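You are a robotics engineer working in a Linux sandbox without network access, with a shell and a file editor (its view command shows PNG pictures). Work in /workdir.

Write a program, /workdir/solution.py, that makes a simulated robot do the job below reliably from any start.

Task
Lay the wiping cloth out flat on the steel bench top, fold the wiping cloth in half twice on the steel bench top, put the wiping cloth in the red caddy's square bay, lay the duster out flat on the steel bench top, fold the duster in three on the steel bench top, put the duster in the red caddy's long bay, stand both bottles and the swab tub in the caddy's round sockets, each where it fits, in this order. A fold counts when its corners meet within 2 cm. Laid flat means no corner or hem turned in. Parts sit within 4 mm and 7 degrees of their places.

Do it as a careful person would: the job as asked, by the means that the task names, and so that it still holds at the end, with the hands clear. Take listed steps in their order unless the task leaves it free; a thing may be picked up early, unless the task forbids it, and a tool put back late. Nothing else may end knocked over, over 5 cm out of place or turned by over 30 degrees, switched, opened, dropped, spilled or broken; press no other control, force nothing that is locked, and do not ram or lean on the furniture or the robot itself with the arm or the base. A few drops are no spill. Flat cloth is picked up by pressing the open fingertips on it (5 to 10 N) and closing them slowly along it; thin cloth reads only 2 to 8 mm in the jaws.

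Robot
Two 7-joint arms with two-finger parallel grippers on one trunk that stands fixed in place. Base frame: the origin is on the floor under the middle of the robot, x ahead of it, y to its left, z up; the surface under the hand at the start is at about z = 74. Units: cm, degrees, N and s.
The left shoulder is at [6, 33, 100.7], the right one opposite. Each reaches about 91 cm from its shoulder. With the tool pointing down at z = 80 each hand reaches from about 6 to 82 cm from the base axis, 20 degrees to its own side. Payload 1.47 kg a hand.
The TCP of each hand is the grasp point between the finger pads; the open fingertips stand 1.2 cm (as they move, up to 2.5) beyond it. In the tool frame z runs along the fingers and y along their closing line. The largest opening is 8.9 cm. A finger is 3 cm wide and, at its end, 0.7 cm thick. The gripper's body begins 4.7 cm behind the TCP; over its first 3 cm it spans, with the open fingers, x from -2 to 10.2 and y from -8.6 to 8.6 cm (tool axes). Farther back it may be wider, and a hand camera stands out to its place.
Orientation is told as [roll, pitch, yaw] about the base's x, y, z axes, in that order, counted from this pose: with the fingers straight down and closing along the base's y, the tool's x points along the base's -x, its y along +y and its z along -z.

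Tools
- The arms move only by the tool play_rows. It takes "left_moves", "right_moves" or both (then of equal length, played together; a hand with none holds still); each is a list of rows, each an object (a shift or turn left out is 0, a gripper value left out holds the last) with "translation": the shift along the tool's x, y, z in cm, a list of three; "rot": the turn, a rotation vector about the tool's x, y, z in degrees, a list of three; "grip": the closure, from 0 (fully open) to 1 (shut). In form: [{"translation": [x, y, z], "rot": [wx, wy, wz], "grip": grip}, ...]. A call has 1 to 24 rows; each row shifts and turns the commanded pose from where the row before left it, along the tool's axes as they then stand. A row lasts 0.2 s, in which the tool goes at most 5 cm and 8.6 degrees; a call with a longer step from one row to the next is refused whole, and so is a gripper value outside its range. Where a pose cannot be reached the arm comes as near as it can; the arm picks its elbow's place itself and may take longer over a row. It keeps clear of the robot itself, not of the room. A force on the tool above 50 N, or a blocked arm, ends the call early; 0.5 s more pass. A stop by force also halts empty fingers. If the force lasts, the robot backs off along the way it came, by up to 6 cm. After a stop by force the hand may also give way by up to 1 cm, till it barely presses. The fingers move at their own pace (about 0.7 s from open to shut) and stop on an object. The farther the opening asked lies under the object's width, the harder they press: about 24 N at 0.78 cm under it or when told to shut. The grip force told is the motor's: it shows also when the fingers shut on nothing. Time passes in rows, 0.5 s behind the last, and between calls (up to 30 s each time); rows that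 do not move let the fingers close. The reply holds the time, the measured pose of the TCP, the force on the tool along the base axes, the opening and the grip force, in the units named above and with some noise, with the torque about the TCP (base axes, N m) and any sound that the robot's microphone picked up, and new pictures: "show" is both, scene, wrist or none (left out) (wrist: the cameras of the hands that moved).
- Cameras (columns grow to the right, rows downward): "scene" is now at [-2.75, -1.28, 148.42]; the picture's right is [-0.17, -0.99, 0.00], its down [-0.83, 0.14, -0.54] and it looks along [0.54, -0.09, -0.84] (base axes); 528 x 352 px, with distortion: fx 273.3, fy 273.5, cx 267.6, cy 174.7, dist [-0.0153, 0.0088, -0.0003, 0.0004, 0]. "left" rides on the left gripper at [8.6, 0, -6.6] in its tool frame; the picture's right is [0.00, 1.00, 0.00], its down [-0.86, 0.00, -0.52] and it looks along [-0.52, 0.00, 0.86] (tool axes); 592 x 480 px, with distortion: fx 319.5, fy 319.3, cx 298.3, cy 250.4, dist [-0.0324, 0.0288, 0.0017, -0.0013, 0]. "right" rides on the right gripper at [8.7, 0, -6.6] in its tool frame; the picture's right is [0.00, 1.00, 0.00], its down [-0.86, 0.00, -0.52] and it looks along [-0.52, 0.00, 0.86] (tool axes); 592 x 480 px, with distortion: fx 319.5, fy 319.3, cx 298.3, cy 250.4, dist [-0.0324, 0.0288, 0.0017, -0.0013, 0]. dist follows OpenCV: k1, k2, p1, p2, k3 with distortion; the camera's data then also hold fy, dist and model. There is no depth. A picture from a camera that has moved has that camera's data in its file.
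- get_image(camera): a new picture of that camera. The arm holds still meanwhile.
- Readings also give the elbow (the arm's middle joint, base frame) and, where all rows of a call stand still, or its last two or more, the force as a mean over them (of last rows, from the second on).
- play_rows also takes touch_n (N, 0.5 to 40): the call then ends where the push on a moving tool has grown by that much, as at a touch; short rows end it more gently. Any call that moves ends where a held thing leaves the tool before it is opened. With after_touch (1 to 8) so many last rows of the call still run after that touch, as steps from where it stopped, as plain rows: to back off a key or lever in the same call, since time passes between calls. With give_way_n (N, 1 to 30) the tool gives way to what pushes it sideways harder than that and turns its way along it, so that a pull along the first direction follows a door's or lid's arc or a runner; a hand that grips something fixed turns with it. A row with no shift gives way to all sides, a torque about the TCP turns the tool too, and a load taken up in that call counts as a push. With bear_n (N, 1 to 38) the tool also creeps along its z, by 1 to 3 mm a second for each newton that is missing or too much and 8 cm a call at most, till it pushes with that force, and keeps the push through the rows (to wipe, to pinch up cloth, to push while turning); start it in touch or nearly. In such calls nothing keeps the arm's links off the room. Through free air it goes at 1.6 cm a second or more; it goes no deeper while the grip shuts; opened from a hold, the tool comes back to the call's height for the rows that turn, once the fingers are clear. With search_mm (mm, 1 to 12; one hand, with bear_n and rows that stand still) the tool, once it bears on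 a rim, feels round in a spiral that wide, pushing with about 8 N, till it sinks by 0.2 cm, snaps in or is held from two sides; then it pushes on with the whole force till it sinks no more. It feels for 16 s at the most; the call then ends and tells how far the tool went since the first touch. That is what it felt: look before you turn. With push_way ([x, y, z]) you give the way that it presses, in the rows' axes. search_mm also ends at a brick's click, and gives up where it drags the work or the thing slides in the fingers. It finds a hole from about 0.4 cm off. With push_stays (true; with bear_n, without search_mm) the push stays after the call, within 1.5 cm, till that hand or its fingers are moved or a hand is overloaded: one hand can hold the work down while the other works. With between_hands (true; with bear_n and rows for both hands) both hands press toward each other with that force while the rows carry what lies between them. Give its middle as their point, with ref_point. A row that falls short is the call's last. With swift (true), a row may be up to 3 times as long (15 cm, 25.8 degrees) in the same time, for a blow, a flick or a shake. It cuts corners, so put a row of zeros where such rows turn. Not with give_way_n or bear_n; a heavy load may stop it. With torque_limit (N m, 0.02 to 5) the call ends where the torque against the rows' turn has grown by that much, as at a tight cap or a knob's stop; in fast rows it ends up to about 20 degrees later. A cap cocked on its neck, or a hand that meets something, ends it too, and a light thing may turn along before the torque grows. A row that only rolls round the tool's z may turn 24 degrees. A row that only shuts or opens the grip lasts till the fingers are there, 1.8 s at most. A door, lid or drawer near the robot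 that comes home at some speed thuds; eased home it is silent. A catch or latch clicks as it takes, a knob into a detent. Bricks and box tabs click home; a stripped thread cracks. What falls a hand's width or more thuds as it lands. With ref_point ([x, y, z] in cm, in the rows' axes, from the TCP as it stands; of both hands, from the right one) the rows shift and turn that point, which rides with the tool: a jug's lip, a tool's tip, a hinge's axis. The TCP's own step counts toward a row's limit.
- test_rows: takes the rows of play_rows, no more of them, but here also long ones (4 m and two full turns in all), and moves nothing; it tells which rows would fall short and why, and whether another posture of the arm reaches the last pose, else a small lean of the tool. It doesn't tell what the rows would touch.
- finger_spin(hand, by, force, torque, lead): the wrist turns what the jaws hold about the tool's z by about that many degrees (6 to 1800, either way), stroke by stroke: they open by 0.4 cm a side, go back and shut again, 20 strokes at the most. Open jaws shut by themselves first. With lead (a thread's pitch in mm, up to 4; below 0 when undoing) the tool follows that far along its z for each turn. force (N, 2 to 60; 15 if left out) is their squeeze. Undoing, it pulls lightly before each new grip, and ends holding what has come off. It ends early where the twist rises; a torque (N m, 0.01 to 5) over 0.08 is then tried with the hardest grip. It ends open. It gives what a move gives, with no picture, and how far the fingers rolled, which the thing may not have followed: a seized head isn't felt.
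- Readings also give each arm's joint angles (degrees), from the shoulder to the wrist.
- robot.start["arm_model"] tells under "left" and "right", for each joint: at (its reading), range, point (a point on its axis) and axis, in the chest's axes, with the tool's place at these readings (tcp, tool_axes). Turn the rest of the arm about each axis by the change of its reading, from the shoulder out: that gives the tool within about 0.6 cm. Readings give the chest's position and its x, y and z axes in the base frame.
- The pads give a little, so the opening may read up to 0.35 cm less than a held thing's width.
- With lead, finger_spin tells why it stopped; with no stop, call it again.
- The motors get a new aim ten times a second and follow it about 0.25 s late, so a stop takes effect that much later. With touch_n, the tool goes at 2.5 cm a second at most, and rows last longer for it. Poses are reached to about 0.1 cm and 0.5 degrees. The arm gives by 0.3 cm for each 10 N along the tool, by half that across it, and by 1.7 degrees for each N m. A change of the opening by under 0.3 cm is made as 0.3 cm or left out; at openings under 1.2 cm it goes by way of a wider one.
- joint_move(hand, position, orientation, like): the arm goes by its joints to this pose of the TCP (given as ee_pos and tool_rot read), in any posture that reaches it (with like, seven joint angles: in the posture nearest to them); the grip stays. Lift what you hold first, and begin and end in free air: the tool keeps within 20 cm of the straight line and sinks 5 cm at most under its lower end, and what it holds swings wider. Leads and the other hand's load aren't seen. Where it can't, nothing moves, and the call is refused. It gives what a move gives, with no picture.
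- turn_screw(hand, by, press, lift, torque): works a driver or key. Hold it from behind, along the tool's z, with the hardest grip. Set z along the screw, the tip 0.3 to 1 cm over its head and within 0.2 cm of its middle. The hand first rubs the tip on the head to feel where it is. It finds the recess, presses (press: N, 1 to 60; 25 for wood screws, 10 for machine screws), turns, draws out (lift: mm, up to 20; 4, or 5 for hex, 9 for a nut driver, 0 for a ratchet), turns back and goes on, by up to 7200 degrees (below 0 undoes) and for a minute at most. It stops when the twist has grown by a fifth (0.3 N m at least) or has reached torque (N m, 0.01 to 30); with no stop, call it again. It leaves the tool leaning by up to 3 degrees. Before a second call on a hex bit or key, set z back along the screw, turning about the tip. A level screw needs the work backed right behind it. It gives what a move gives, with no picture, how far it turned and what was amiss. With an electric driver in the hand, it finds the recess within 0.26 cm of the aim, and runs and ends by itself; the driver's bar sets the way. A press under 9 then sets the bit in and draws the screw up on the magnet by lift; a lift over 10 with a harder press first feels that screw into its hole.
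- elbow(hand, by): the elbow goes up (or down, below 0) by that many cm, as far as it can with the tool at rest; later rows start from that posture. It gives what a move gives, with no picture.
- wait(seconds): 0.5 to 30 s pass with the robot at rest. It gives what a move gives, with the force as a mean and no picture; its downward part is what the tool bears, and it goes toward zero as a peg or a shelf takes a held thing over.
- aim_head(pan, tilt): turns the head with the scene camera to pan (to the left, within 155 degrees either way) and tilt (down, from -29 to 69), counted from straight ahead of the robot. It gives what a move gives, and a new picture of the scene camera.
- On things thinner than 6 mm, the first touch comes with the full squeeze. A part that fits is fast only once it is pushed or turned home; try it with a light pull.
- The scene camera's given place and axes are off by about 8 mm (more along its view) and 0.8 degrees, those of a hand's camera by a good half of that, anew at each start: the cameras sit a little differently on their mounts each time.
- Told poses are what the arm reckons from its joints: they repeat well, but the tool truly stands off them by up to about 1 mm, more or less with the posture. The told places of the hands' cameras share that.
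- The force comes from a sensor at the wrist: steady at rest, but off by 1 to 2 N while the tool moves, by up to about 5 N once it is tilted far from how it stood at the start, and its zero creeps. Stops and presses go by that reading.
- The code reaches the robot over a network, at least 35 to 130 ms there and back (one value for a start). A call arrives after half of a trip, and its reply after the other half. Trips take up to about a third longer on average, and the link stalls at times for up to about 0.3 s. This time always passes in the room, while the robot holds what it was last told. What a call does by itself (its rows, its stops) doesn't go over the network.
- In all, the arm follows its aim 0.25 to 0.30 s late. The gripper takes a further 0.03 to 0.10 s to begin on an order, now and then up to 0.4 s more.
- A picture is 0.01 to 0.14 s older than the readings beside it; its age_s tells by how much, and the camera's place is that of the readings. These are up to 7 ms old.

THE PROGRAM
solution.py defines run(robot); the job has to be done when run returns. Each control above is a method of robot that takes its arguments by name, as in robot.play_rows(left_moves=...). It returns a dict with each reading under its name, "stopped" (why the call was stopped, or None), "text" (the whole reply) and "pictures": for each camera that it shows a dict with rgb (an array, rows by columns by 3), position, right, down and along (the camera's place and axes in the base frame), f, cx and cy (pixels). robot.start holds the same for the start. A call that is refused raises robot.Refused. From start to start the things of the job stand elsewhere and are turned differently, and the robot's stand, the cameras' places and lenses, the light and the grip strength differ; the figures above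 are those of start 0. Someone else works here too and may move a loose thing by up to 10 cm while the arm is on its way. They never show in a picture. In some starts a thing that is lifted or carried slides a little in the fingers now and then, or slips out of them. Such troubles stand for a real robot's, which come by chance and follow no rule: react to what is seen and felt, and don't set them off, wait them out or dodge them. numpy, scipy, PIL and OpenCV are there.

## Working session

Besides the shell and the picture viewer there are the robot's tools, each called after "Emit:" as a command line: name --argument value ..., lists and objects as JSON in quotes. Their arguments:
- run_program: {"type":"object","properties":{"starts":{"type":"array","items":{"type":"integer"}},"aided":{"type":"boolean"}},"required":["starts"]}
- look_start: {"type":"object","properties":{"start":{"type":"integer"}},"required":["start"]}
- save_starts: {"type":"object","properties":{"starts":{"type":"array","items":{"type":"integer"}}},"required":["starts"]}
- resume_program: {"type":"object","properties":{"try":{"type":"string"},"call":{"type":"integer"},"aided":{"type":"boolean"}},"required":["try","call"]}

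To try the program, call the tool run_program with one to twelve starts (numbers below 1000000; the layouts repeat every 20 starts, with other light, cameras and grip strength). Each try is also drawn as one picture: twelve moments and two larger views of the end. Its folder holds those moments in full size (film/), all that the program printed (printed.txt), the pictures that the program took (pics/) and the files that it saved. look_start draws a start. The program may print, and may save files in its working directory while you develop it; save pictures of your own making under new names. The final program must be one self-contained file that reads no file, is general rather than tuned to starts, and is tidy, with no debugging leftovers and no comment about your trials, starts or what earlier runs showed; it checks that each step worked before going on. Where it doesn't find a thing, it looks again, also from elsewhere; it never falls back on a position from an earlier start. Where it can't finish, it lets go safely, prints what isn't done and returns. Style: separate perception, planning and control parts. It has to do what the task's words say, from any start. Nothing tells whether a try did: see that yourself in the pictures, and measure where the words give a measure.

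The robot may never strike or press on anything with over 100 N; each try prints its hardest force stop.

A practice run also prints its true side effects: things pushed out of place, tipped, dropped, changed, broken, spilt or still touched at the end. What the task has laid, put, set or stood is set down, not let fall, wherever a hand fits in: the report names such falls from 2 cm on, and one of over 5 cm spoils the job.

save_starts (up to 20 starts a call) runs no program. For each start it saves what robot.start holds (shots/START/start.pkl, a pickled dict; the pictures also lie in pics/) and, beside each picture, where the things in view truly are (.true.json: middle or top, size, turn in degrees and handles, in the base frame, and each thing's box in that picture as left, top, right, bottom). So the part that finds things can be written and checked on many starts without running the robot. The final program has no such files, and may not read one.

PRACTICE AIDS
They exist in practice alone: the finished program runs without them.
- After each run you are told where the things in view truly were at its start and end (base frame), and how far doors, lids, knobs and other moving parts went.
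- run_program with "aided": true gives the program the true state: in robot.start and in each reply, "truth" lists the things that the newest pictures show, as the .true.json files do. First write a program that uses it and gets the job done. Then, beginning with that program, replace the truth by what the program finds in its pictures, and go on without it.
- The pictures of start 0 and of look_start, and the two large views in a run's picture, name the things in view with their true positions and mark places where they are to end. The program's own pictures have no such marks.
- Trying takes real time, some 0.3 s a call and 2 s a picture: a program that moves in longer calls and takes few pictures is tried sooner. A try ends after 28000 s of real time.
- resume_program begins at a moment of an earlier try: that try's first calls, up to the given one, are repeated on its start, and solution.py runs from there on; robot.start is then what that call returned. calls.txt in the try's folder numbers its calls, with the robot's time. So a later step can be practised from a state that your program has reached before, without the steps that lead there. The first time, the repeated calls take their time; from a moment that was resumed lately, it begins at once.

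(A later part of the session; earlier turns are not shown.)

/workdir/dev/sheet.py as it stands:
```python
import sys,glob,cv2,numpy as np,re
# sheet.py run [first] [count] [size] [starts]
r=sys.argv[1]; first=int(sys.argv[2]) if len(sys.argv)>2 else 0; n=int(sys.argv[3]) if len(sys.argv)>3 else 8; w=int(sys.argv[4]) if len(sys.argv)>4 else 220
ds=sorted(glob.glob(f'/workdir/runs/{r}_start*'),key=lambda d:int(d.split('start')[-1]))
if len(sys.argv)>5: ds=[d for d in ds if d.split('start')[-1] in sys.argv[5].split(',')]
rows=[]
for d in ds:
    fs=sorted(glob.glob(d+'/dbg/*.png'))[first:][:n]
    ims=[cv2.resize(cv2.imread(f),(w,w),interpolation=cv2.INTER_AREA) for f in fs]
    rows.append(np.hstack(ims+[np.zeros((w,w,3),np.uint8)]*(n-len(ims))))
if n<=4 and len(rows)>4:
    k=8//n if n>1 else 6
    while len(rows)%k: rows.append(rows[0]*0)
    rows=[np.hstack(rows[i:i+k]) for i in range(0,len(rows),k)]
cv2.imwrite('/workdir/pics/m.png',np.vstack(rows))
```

```bash
cd /workdir; for s in 0 1 2 3 4 6 7 8 13 14 15 16; do echo == $s; grep -v "SEE blue" runs/027_start$s/log.txt | sed -e 's/array//g' -e 's/^\[\([0-9]*\)\] t=[0-9]* r=[0-9]*/\1/' -e 's/SEE yellow area//' | cut -c1-190; done; python3 dev/sheet.py 027 1 12 160
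```

```text
== 0
5 > slide_to
17  0.23 open 0.24 top 81.1  
26 pinched (7.0,) [0.26, 0.26]
31 taut 28.6 0.26 0.26
41  0.44 open 0.46 top 76.6  
48 pinched (7.0,) [0.0, 0.29]
57  0.45 open 0.47 top 76.6  
66 pinched (9.0,) [0.38, 0.29]
70 taut 19.4 0.38 0.29
78  0.72 open 0.74 top 77.0 sides [25.2 23.4 27.5 17.5] dents [0.  2.4 0.8 0.8] wav 0.3 skew 2.0 
85 pinched (7.0,) [0.26, 0.32]
89 taut 23.0 0.26 0.32
99  0.81 open 0.83 top 75.4 sides [25.9 21.5 27.  23.1] dents [0.1 1.7 0.  1.1] wav 0.2 skew 0.6 
105 pinched (7.0,) [0.19, 0.26]
109 taut 21.6 0.19 0.26
118  0.94 open 0.95 top 75.4 sides [26.6 26.5 26.3 26.5] dents [2.8 0.9 2.7 0.5] wav 0.2 skew 0.0 short [1.1 5.1 0.6 3.9]
118 > smooth
131  0.94 open 0.95 top 75.0 sides [26.9 26.4 26.1 26.5] dents [2.8 0.4 2.6 0.5] wav 0.2 skew 0.2 short [0.8 5.3 0.5 3.8]
131 > smooth
144  0.95 open 0.96 top 75.0 sides [26.4 26.2 26.9 26.4] dents [0.5 2.7 0.2 2.7] wav 0.2 skew 0.0 short [0.7 5.3 0.3 3.7]
151 pinched (7.0,) [0.29, 0.19]
155 taut 21.3 0.29 0.19
165  0.95 open 0.96 top 75.8 sides [26.5 26.8 26.8 26.3] dents [0.6 2.5 0.6 3.5] wav 0.7 skew 1.0 short [0.7 5.1 1.1 3.5]
165 > smooth
178  0.94 open 0.96 top 75.2 sides [26.6 25.9 26.7 26.7] dents [3.  0.3 2.5 0.6] wav 0.2 skew 0.3 short [0.7 5.5 1.  3.5]
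178 > smooth
191  0.95 open 0.96 top 75.1 sides [26.2 26.7 27.  26.2] dents [0.3 2.5 0.2 2.9] wav 0.3 skew 0.5 short [0.5 5.6 0.5 3.6]
197 pinched (7.0,) [0.19, 0.29]
201 taut 21.4 0.19 0.29
210  0.95 open 0.96 top 75.2 sides [26.5 26.7 26.7 26.2] dents [0.6 2.6 0.1 3. ] wav 0.2 skew 0.5 short [1.2 5.6 0.5 3.9]
210 > smooth
223  0.95 open 0.96 top 75.1 sides [26.6 26.3 26.6 26.7] dents [2.9 0.3 2.6 0.2] wav 0.2 skew 0.6 short [0.7 5.6 0.5 3.8]
223 > smooth
230 TROUBLE the duster doesn't lie flat
== 1
6 > slide_to
17  0.20 open 0.21 top 80.3  
17 > slide_to
27  0.36 open 0.38 top 78.2  
34 pinched (7.0,) [0.2, 0.28]
39 taut 33.2 0.2 0.28
49  0.45 open 0.47 top 76.2  
57 pinched (7.0,) [0.2, 0.32]
61 taut 19.8 0.2 0.28
71  0.47 open 0.5 top 76.0  
77 pinched (7.0,) [0.2, 0.28]
81 taut 19.8 0.15 0.28
92  0.48 open 0.51 top 75.8  
100 pinched (7.0,) [0.32, 0.24]
104 taut 33.4 0.32 0.24
112  0.46 open 0.48 top 75.6  
112 > shake_loose
118 pinched (7.0,) [0.32]
119 > put_down
128  0.25 open 0.26 top 77.4  
135 pinched (7.0,) [0.43, 0.28]
139 taut 21.3 0.43 0.28
149  0.27 open 0.29 top 77.7  
158 pinched (7.0,) [0.28, 0.24]
162 taut 24.3 0.28 0.24
170  0.34 open 0.35 top 77.2  
178 pinched (7.0,) [0.52, 0.32]
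182 taut 20.1 0.48 0.32
192  0.45 open 0.47 top 76.3  
198 pinched (7.0,) [0.32, 0.71]
200 WATCHDOG
== 2
6 > slide_to
17  0.21 open 0.23 top 79.1  
17 > slide_to
27  0.40 open 0.42 top 78.3  
34 pinched (7.0,) [0.19, 0.27]
38 taut 27.6 0.19 0.27
47  0.67 open 0.69 top 75.8  
54 pinched (7.0,) [0.23, 0.19]
58 taut 22.9 0.23 0.15
68  0.94 open 0.97 top 75.8 sides [26.4 25.8 26.5 26.4] dents [0.6 0.3 0.8 1.9] wav 0.2 skew 1.9 short [0.4 2.2 1.5 0.5]
68 > smooth
82  0.94 open 0.97 top 75.8 sides [26.5 25.8 26.1 26.4] dents [1.6 0.3 0.4 0.8] wav 0.2 skew 1.7 short [0.1 2.8 1.5 0.4]
82 > smooth
96  0.95 open 0.98 top 75.8 sides [26.6 25.8 26.  26.7] dents [1.7 0.3 0.3 0.7] wav 0.2 skew 1.2 short [0.6 2.8 1.5 0.5]
101 pinched (7.0,) [0.19, 0.23]
105 taut 22.3 0.19 0.23
113  0.95 open 0.98 top 75.6 sides [26.6 26.2 26.6 26.4] dents [0.9 1.6 0.5 1.8] wav 0.2 skew 0.8 short [0.7 2.8 1.2 2.9]
113 > smooth
127  0.96 open 0.98 top 75.6 sides [26.6 26.2 26.5 26.6] dents [1.8 0.4 1.6 0.5] wav 0.2 skew 0.9 short [0.2 3.  1.3 3. ]
127 > smooth
140  0.95 open 0.98 top 75.0 sides [26.6 25.7 26.8 26.2] dents [0.4 1.6 0.1 1.8] wav 0.2 skew 0.8 short [0.2 2.9 0.7 3. ]
148 pinched (7.0,) [0.27, 0.19]
152 taut 21.8 0.23 0.19
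161  0.95 open 0.97 top 75.3 sides [26.6 26.5 26.4 26.2] dents [2.4 0.4 1.8 0.5] wav 0.2 skew 1.0 short [0.9 3.2 0.4 3.1]
161 > smooth
175  0.96 open 0.98 top 75.1 sides [26.7 26.3 26.7 26.2] dents [0.4 1.7 0.3 1.8] wav 0.2 skew 0.8 short [0.8 2.8 0.5 3.2]
175 > smooth
184  0.95 open 0.98 top 75.1 sides [26.6 26.1 26.7 26. ] dents [0.4 1.6 0.3 1.5] wav 0.2 skew 0.9 short [0.3 2.8 0.5 3.2]
190 pinched (7.0,) [0.27, 0.19]
194 taut 22.1 0.27 0.19
204  0.94 open 0.96 top 75.2 sides [26.7 26.6 26.3 26.1] dents [0.5 1.5 0.8 2.7] wav 0.6 skew 1.4 short [1.1 3.  0.4 3.8]
204 > smooth
211 TROUBLE the duster doesn't lie flat
== 3
6 > slide_to
17  0.20 open 0.21 top 79.8  
24 pinched (7.0,) [0.0, 0.28]
33  0.20 open 0.21 top 78.9  
33 > slide_to
43  0.36 open 0.37 top 79.3  
51 pinched (9.0,) [0.24, 0.36]
55 taut 14.1 0.24 0.36
63  0.84 open 0.84 top 76.4  
70 pinched (7.0,) [0.24, 0.2]
74 taut 23.2 0.24 0.2
84  0.96 open 0.97 top 75.3 sides [26.4 26.1 27.  26.4] dents [0.7 0.6 0.9 1.4] wav 0.3 skew 1.0 short [0.9 1.8 1.3 1.2]
84 > smooth
97  0.97 open 0.98 top 74.9 sides [26.6 25.9 27.1 26.4] dents [0.7 0.6 0.4 0.4] wav 0.2 skew 1.1 short [0.9 0.7 0.5 1.3]
97 LIFT 1.5
105 pinched (7,) [1.0, 0.24]
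114  0.34 open 0.35 top 76.6 sides [27.   9.9 27.6  8.1] dents [0.  0.4 0.6 0.2] wav 0.6 skew 0.1 
114 JUDGE folded len 25.4 25.7 across [8.9 8.2] along [0.8 1.1] z [0.1 1.4 0.4 0.9] 0.35 76.6 [46.7, 6.2, 74.5]
114 err 1.1233865412539423
114 STOW top 5 16 27.27182353808196
121 pinched (16,) [0.44]
123 JUDGE lifted len 22.0 20.3 across [6.  3.6] along [-3.9 -5.3] z [30.   8.8  5.9 25.5] 0.1 105.9 [52.3, 8.7, 94.4]
126    follow: a hand fell short goal {'right': (([ 32.9, -39.1,  75.5]), 270)} | r tip [ 34.  -39.2  77. ] yaw 269 F [ 4.5 -1.2 28.9] w 0.4
127    ! stopped in row 1 (right hand): the force on the tool passed its limit at 54 N (the readings are from after the stop); the commanded pose is now the measured one
127    follow: stopped in row 1 (right hand): the force on the tool passed  goal {'right': (([ 34. , -39.2,  75.3]), 269)} | r tip [ 34.1 -39.3  77. ] yaw 270 F [ 0.  -0.8  5.5] w 0.4
133 JUDGE stowed len 24.8 23.1 across [6.5 2.9] along [1.9 0.2] z [2.7 2.4 0.8 0.5] 0.33 79.1 [41.5, -38.6, 76.3]
133 bay [ 40.5 -39.1]
133 DONE
== 4
5 > slide_to
17  0.20 open 0.21 top 80.5  
17 > slide_to
27  0.25 open 0.26 top 78.1  
34 pinched (7.0,) [0.24, 0.31]
39 taut 30.9 0.24 0.31
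49  0.37 open 0.39 top 77.4  
58 pinched (7.0,) [0.24, 0.24]
62 taut 21.0 0.24 0.24
70  0.80 open 0.81 top 77.3 sides [24.2 26.  27.1 19.7] dents [0.  1.7 1.1 0.4] wav 0.8 skew 0.2 
78 pinched (7.0,) [0.24, 0.2]
82 taut 22.8 0.24 0.2
92  0.94 open 0.95 top 75.2 sides [25.7 26.1 27.2 25.5] dents [0.  0.9 1.  1.4] wav 0.3 skew 0.6 short [0.8 1.7 1.4 1. ]
92 > smooth
105  0.94 open 0.95 top 75.3 sides [25.8 26.  26.9 25.5] dents [0.  1.  0.5 1. ] wav 0.2 skew 0.8 short [0.9 1.3 0.8 1.1]
105 > smooth
118  0.95 open 0.96 top 75.1 sides [25.7 26.1 26.6 26.4] dents [0.  0.9 0.4 0.3] wav 0.1 skew 0.8 short [0.2 0.3 0.7 1. ]
118 LIFT 0.6
125 pinched (7,) [0.24, 0.24]
134  0.36 open 0.37 top 76.2 sides [27.2  9.7 27.2  9.6] dents [0.3 0.1 0.  0.3] wav 0.3 skew 0.3 
134 JUDGE folded len 26.2 25.8 across [9.4 8.1] along [ 0.2 -0.1] z [1.5 0.1 0.8 0.1] 0.37 76.2 [46.4, -2.7, 74.4]
134 err 0.8598632261313384
134 STOW top 7 16 27.212274259288705
141 pinched (16,) [0.65]
143 JUDGE lifted len 21.2 18.2 across [3.4 6.4] along [5.  2.6] z [27.3  6.9  7.4 25.3] 0.08 103.3 [51.3, -3.0, 93.4]
153 JUDGE stowed len 25.2 25.4 across [9.4 6.6] along [0.3 0.5] z [1.8 0.6 1.7 0.5] 0.35 77.5 [40.8, -49.9, 75.0]
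153 bay [ 40.5 -49.1]
153 DONE
== 6
6 > slide_to
17  0.20 open 0.21 top 80.1  
25 pinched (7.0,) [0.18, 0.37]
30 taut 30.3 0.18 0.37
40  0.52 open 0.53 top 76.2  
48 pinched (7.0,) [0.18, 0.22]
52 taut 22.0 0.18 0.22
60  0.96 open 0.97 top 75.5 sides [26.8 26.6 26.1 26.4] dents [0.9 1.8 0.3 0.4] wav 0.3 skew 1.1 short [1.2 3.4 0.4 0.3]
60 > smooth
71  0.96 open 0.98 top 75.1 sides [26.9 26.3 26.2 26.4] dents [0.1 1.4 0.3 0.4] wav 0.2 skew 1.2 short [0.2 3.4 0.4 0.4]
71 > smooth
79  0.96 open 0.98 top 74.9 sides [26.2 26.4 26.8 26. ] dents [0.3 0.  1.4 0.3] wav 0.2 skew 1.4 short [0.2 3.4 0.2 0.3]
86 pinched (7.0,) [0.3, 0.18]
90 taut 22.5 0.3 0.18
100  0.97 open 0.98 top 75.0 sides [26.2 26.8 27.  26.4] dents [0.  1.3 1.2 1. ] wav 0.2 skew 1.3 short [0.2 3.3 1.  1.1]
100 > smooth
108  0.96 open 0.97 top 75.0 sides [26.2 26.2 26.9 26.5] dents [0.8 0.  1.3 0.8] wav 0.2 skew 1.6 short [0.2 3.3 0.6 1. ]
108 > smooth
116  0.96 open 0.97 top 75.0 sides [26.1 27.  26.5 26.2] dents [0.  1.4 0.7 0.8] wav 0.2 skew 1.9 short [0.2 3.4 0.5 0.9]
122 pinched (7.0,) [0.18, 0.22]
126 taut 22.3 0.18 0.22
135  0.97 open 0.98 top 75.0 sides [26.7 26.9 26.6 26. ] dents [0.7 0.9 0.7 0.9] wav 0.2 skew 0.6 short [0.9 0.9 0.5 1. ]
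135 > smooth
148  0.98 open 0.99 top 74.9 sides [26.5 26.4 27.  26.5] dents [0.1 0.2 0.8 0.7] wav 0.2 skew 1.0 short [0.5 0.9 0.5 0.2]
148 LIFT 1.5
157 pinched (7,) [0.3, 1.07]
166  0.34 open 0.35 top 76.8 sides [27.  10.2 27.8  8.4] dents [0.  0.1 0.5 0.3] wav 0.3 skew 1.5 
166 JUDGE folded len 26.3 25.6 across [6.7 7.5] along [ 0.  -0.7] z [0.3 0.1 0.6 1.4] 0.35 76.8 [48.9, -4.4, 74.4]
166 err 1.4383713061557302
166 STOW top 7 16 27.388603332020324
174 pinched (16,) [0.59]
176 JUDGE lifted len 20.0 20.8 across [4.3 5.5] along [-3.7 -1. ] z [25.6  5.7  7.1 27.5] 0.07 103.5 [53.7, -2.9, 93.0]
186 JUDGE stowed len 17.8 24.9 across [5.5 7.3] along [-5.8  1.4] z [0.5 0.5 1.6 0.9] 0.33 76.7 [47.1, -49.0, 75.0]
186 bay [ 45.5 -49.1]
186 DONE
== 7
6 > slide_to
17  0.22 open 0.23 top 80.5  
17 > slide_to
27  0.38 open 0.4 top 78.7  
34 pinched (7.0,) [0.2, 0.27]
39 taut 32.3 0.2 0.24
49  0.45 open 0.47 top 76.0  
56 pinched (7.0,) [0.2, 0.24]
60 taut 21.8 0.2 0.24
68  0.95 open 0.96 top 75.0 sides [26.8 25.9 26.  26.7] dents [0.8 0.9 0.4 0.6] wav 0.2 skew 1.8 short [1.1 0.7 0.3 1.6]
68 > smooth
79  0.95 open 0.97 top 75.0 sides [26.9 25.8 26.  26.5] dents [0.2 0.  0.4 0.6] wav 0.2 skew 1.7 short [0.1 0.6 0.3 0.7]
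79 LIFT 0.6
85 pinched (7,) [0.24, 0.24]
94  0.35 open 0.35 top 76.3 sides [27.7  9.5 27.1  8.9] dents [0.5 0.2 0.  0. ] wav 0.4 skew 0.1 
94 JUDGE folded len 25.3 26.2 across [8.2 9.5] along [0.6 1.4] z [0.6 1.  0.1 0.8] 0.35 76.3 [46.1, -0.3, 74.5]
94 err 0.9522423914473591
94 STOW lip 7.5 22 27.372987224073974
102 pinched (22,) [0.54]
104 JUDGE lifted len 22.1 21.4 across [1.7 7.3] along [4.6 5.2] z [30.3  8.5  7.8 28.9] 0.06 106.0 [50.5, 0.4, 94.4]
113 JUDGE stowed len 25.1 23.6 across [6.5 8.2] along [ 0.7 -0.6] z [3.1 1.  0.5 0.7] 0.33 77.3 [40.3, -44.8, 75.0]
113 bay [ 40.5 -44.1]
113 DONE
== 8
6 > slide_to
17  0.21 open 0.22 top 80.2  
25 pinched (7.0,) [0.2, 0.28]
30 taut 27.7 0.24 0.28
38  0.58 open 0.6 top 76.3  
45 pinched (7.0,) [0.24, 0.2]
49 taut 22.6 0.24 0.2
59  0.94 open 0.96 top 75.4 sides [25.3 26.3 27.3 26.1] dents [0.1 0.3 0.9 2.2] wav 0.4 skew 1.4 short [0.3 2.9 1.2 0.2]
59 > smooth
72  0.94 open 0.96 top 75.2 sides [25.6 25.8 27.4 26.1] dents [0.2 0.4 0.6 1.8] wav 0.5 skew 1.6 short [0.2 3.2 0.9 0.1]
72 > smooth
85  0.94 open 0.96 top 75.2 sides [25.4 25.7 27.5 26. ] dents [0.1 0.3 0.6 1.8] wav 0.5 skew 1.5 short [0.2 3.2 1.1 0.1]
91 pinched (7.0,) [0.2, 0.24]
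95 taut 22.3 0.2 0.24
104  0.95 open 0.97 top 75.0 sides [26.5 26.3 26.8 26.2] dents [0.5 1.6 0.3 1.9] wav 0.3 skew 0.4 short [0.6 3.1 0.7 3.1]
104 > smooth
117  0.96 open 0.98 top 75.0 sides [25.9 26.3 26.9 26.7] dents [0.2 1.5 0.3 1.9] wav 0.2 skew 0.0 short [0.8 3.4 0.7 3.1]
117 > smooth
130  0.95 open 0.97 top 75.0 sides [26.2 25.8 27.1 26.5] dents [0.2 1.6 0.2 1.8] wav 0.2 skew 0.2 short [0.6 3.3 0.8 3.1]
138 pinched (7.0,) [0.24, 0.16]
142 taut 22.8 0.24 0.16
152  0.95 open 0.97 top 75.6 sides [26.2 26.4 26.9 26.4] dents [0.2 1.4 0.7 2.7] wav 0.3 skew 0.7 short [0.4 4.2 1.5 3. ]
152 > smooth
165  0.95 open 0.96 top 75.1 sides [26.1 26.2 27.  26.2] dents [0.3 1.4 0.2 2.3] wav 0.2 skew 1.0 short [0.4 4.4 0.5 3. ]
165 > smooth
178  0.95 open 0.97 top 74.9 sides [26.5 25.9 26.4 26.7] dents [2.1 0.2 1.6 0.2] wav 0.2 skew 0.4 short [0.8 4.1 0.4 3.2]
184 pinched (7.0,) [0.16, 0.28]
188 taut 21.7 0.16 0.28
197  0.95 open 0.97 top 75.1 sides [26.5 26.5 26.7 26.4] dents [0.7 2.4 0.2 2.1] wav 0.4 skew 0.8 short [0.6 4.1 0.7 4.1]
197 > smooth
208  0.95 open 0.97 top 75.1 sides [26.8 26.6 26.7 25.6] dents [0.  1.8 0.2 2.1] wav 0.2 skew 0.0 short [0.5 4.1 0.6 3.7]
208 > smooth
215 TROUBLE the duster doesn't lie flat
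== 13
6 > slide_to
17  0.19 open 0.22 top 79.0  
17 > slide_to
27  0.40 open 0.42 top 77.5  
34 pinched (7.0,) [0.2, 0.23]
38 taut 30.4 0.2 0.23
48  0.46 open 0.49 top 76.5  
56 pinched (7.0,) [0.86, 0.23]
61 taut 20.5 0.27 0.23
68 joint_move right [ 47.    0.5   0.  118.6   0.   62.1  46.5] [ 14.9   0.4  31.9 123.5  -1.   57.3  47.5] 3.9s out 0.1
70  0.48 open 0.5 top 77.1  
76 pinched (7.0,) [0.2, 0.27]
80 taut 20.6 0.2 0.27
90  0.47 open 0.49 top 77.4  
97 pinched (7.0,) [0.35, 0.2]
101 taut 20.5 0.35 0.2
112  0.47 open 0.49 top 76.9  
112 > shake_loose
119 pinched (7.0,) [0.23]
120 > put_down
130  0.34 open 0.36 top 77.0  
139 pinched (7.0,) [0.31, 0.2]
143 taut 19.6 0.35 0.2
151  0.88 open 0.9 top 75.6 sides [24.6 24.8 26.4 26.5] dents [0.3 3.  0.  1.9] wav 0.8 skew 0.6 short [0.4 4.  0.5 1.9]
151 > smooth
164  0.91 open 0.93 top 75.3 sides [26.2 24.8 26.  26.5] dents [0.2 2.4 0.  1.8] wav 0.5 skew 0.6 short [0.5 3.5 0.4 1.7]
164 > smooth
175  0.94 open 0.96 top 75.2 sides [25.6 26.5 26.5 26.3] dents [0.  2.3 0.  1.8] wav 0.2 skew 0.6 short [0.4 3.3 0.4 1.7]
182 pinched (7.0,) [0.2, 0.27]
186 taut 21.5 0.2 0.27
196  0.94 open 0.96 top 75.6 sides [26.1 26.4 26.7 26.1] dents [1.4 0.  2.5 0.8] wav 0.2 skew 0.3 short [0.2 1.5 1.1 2.7]
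196 > smooth
209  0.95 open 0.97 top 75.1 sides [26.2 26.1 26.9 26.2] dents [1.4 0.1 1.8 0.3] wav 0.1 skew 0.5 short [0.3 1.4 0.2 2. ]
209 > smooth
217  0.94 open 0.97 top 75.1 sides [25.6 26.7 26.6 26. ] dents [1.5 0.1 1.7 0.2] wav 0.2 skew 0.2 short [0.7 1.4 0.2 1.7]
223 pinched (7.0,) [0.27, 0.2]
227 taut 22.4 0.27 0.2
229 WATCHDOG
== 14
6 > slide_to
17  0.21 open 0.22 top 79.1  
24 pinched (7.0,) [0.15, 0.15]
29 taut 31.7 0.15 0.15
31    ! stopped in row 17 (right hand): the held thing left the tool; the commanded pose is now the measured one
31    follow: stopped in row 17 (right hand): the held thing left the tool goal {'left': (([46.6, 24.5, 74.8]), 155), 'right': (([57.5, -5.3, 74.8]), 245)} | l tip [46.6 24.7 74.8] yaw 155 F
31 > put_down
41  0.53 open 0.56 top 77.8  
41 > slide_to
51  0.60 open 0.64 top 77.5  
58 pinched (7.0,) [0.18, 0.3]
62 taut 21.6 0.18 0.3
70  0.95 open 0.98 top 75.0 sides [26.5 26.2 26.4 26.1] dents [0.9 1.7 0.1 1.2] wav 0.2 skew 0.6 short [0.6 1.8 0.2 1.5]
70 > smooth
81  0.93 open 0.96 top 75.0 sides [26.1 26.3 26.6 24.9] dents [0.1 1.3 0.1 1.3] wav 0.2 skew 0.9 short [1.1 1.3 0.1 1.6]
81 > smooth
94  0.95 open 0.98 top 75.0 sides [26.2 25.8 26.3 26.4] dents [0.6 0.  1.1 0. ] wav 0.2 skew 0.4 short [0.6 1.1 0.1 0.4]
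94 > smooth
105  0.94 open 0.97 top 75.0 sides [26.2 26.3 26.6 25.2] dents [0.1 1.  0.  0.6] wav 0.2 skew 1.1 short [1.  1.2 0.1 0.5]
105 > smooth
118  0.95 open 0.99 top 75.0 sides [26.4 25.9 26.3 26.4] dents [0.5 0.  0.7 0.1] wav 0.2 skew 0.5 short [0.4 1.  0.1 0.4]
118 LIFT 1.5
125 pinched (7,) [0.22, 0.22]
134  0.34 open 0.36 top 76.5 sides [26.5  9.1 26.8  9.4] dents [0.7 0.1 0.1 0.1] wav 0.3 skew 1.0 
134 JUDGE folded len 25.6 25.7 across [8.  8.4] along [-0.4 -0.3] z [0.9 0.1 1.4 0.1] 0.36 76.5 [41.5, -3.9, 74.5]
134 err 0.6677991259350967
134 STOW top 5 24 26.65709680218452
141 pinched (24,) [0.89]
143 JUDGE lifted len 19.1 21.5 across [4.5 6.4] along [-7.1 -0.1] z [24.9  5.8  6.9 27.5] 0.07 104.2 [47.1, -3.3, 93.3]
153 JUDGE stowed len 16.5 24.4 across [8.8 3.6] along [-6.   1.7] z [0.5 0.5 3.5 0.5] 0.33 77.6 [41.1, -44.7, 75.1]
153 bay [ 40.5 -44.1]
153 DONE
== 15
6 > slide_to
17  0.20 open 0.22 top 79.0  
17 > slide_to
27  0.35 open 0.37 top 78.4  
34 pinched (7.0,) [0.2, 0.24]
39 taut 32.4 0.2 0.24
49  0.43 open 0.47 top 76.6  
56 pinched (7.0,) [0.27, 0.0]
64  0.44 open 0.48 top 76.2  
73    ! stopped in row 3 (right hand): the held thing left the tool; the commanded pose is now the measured one
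73    follow: stopped in row 3 (right hand): the held thing left the tool; goal {'left': (([51.7, 18.9, 75.7]), 128), 'right': (([66.9,  9.6, 75.9]), 223)} | l tip [51.6 19.  75.5] yaw 128 F
73 pinched (9.0,) [0.44, 0.0]
82  0.42 open 0.46 top 76.2  
90 pinched (10.0,) [0.44, 0.24]
94 taut 18.5 0.44 0.24
104  0.42 open 0.46 top 76.6  
104 > shake_loose
111 pinched (7.0,) [0.27]
112 > put_down
121  0.34 open 0.35 top 78.8  
129 pinched (7.0,) [0.53, 0.32]
133 taut 22.4 0.44 0.32
143  0.40 open 0.42 top 76.6  
149 pinched (7.0,) [0.2, 0.2]
154 taut 24.5 0.2 0.15
162  0.74 open 0.76 top 77.3  
169 pinched (7.0,) [0.2, 0.24]
173 taut 22.3 0.2 0.24
183  0.93 open 0.97 top 75.9 sides [26.3 25.9 26.5 26. ] dents [0.5 0.4 1.9 0.7] wav 0.3 skew 0.1 short [0.7 0.5 0.6 2.8]
183 > smooth
191  0.93 open 0.96 top 75.3 sides [25.9 26.  26.2 25.9] dents [0.8 0.5 0.  1.7] wav 0.3 skew 0.5 short [0.5 0.4 0.5 3.3]
191 > smooth
204  0.93 open 0.96 top 75.3 sides [26.  25.6 26.3 25.9] dents [0.5 0.  1.8 0. ] wav 0.3 skew 0.6 short [0.7 0.4 0.4 3.3]
209 pinched (7.0,) [0.27, 0.2]
213 taut 22.0 0.27 0.2
221  0.94 open 0.98 top 76.0 sides [26.6 26.3 26.1 25.8] dents [0.8 0.6 1.8 0. ] wav 0.4 skew 0.7 short [0.7 0.9 0.3 3.2]
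221 > smooth
226 TROUBLE the duster doesn't lie flat
== 16
6 > slide_to
17  0.19 open 0.21 top 79.6  
17 > slide_to
27  0.36 open 0.37 top 79.3  
33 pinched (7.0,) [0.19, 0.24]
37 taut 28.4 0.19 0.24
45  0.64 open 0.65 top 77.2  
52 pinched (7.0,) [0.24, 0.16]
56 taut 23.0 0.24 0.16
66  0.96 open 0.97 top 75.4 sides [26.4 25.9 27.  26.8] dents [0.6 0.2 0.8 2. ] wav 0.3 skew 1.8 short [0.5 3.5 1.6 0.3]
66 > smooth
79  0.97 open 0.97 top 75.0 sides [26.4 25.9 27.2 26.7] dents [0.5 0.4 0.4 1.8] wav 0.4 skew 1.4 short [0.4 3.4 1.  0.4]
79 > smooth
92  0.97 open 0.98 top 74.9 sides [27.1 26.1 26.  27.1] dents [1.8 0.5 0.3 0.3] wav 0.3 skew 0.9 short [0.5 3.4 0.9 0.3]
97 pinched (7.0,) [0.19, 0.24]
101 taut 22.3 0.19 0.24
109  0.97 open 0.98 top 75.2 sides [27.  26.1 26.9 26.4] dents [0.3 1.1 0.3 1.7] wav 0.1 skew 0.6 short [0.3 3.3 0.7 1.8]
109 > smooth
122  0.97 open 0.98 top 75.2 sides [26.3 26.3 26.9 26.9] dents [0.  1.1 0.3 1.8] wav 0.2 skew 0.1 short [0.5 3.4 0.7 1.7]
122 > smooth
135  0.96 open 0.96 top 75.2 sides [26.7 25.4 27.  26.7] dents [0.  1.1 0.1 1.9] wav 0.2 skew 0.3 short [0.2 3.6 0.8 1.7]
142 pinched (7.0,) [0.32, 0.19]
146 taut 22.2 0.32 0.19
156  0.97 open 0.98 top 75.2 sides [26.7 26.6 26.9 26.8] dents [0.3 0.8 0.7 3.1] wav 0.6 skew 0.7 short [0.2 4.6 1.2 1.4]
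156 > smooth
169  0.96 open 0.97 top 75.2 sides [26.8 26.4 27.  26.2] dents [0.2 0.9 0.3 2.7] wav 0.5 skew 1.0 short [0.1 4.4 0.6 1.4]
169 > smooth
183  0.97 open 0.97 top 75.2 sides [26.8 26.5 26.8 26.5] dents [2.7 0.1 0.9 0.3] wav 0.5 skew 0.8 short [0.4 4.4 0.7 1.4]
190 pinched (7.0,) [0.24, 0.24]
194 taut 23.7 0.24 0.24
202  0.96 open 0.96 top 75.2 sides [26.6 25.9 27.  26.8] dents [0.6 1.  0.4 2.6] wav 0.3 skew 1.4 short [0.7 3.9 0.7 1.7]
202 > smooth
209 TROUBLE the duster doesn't lie flat
```

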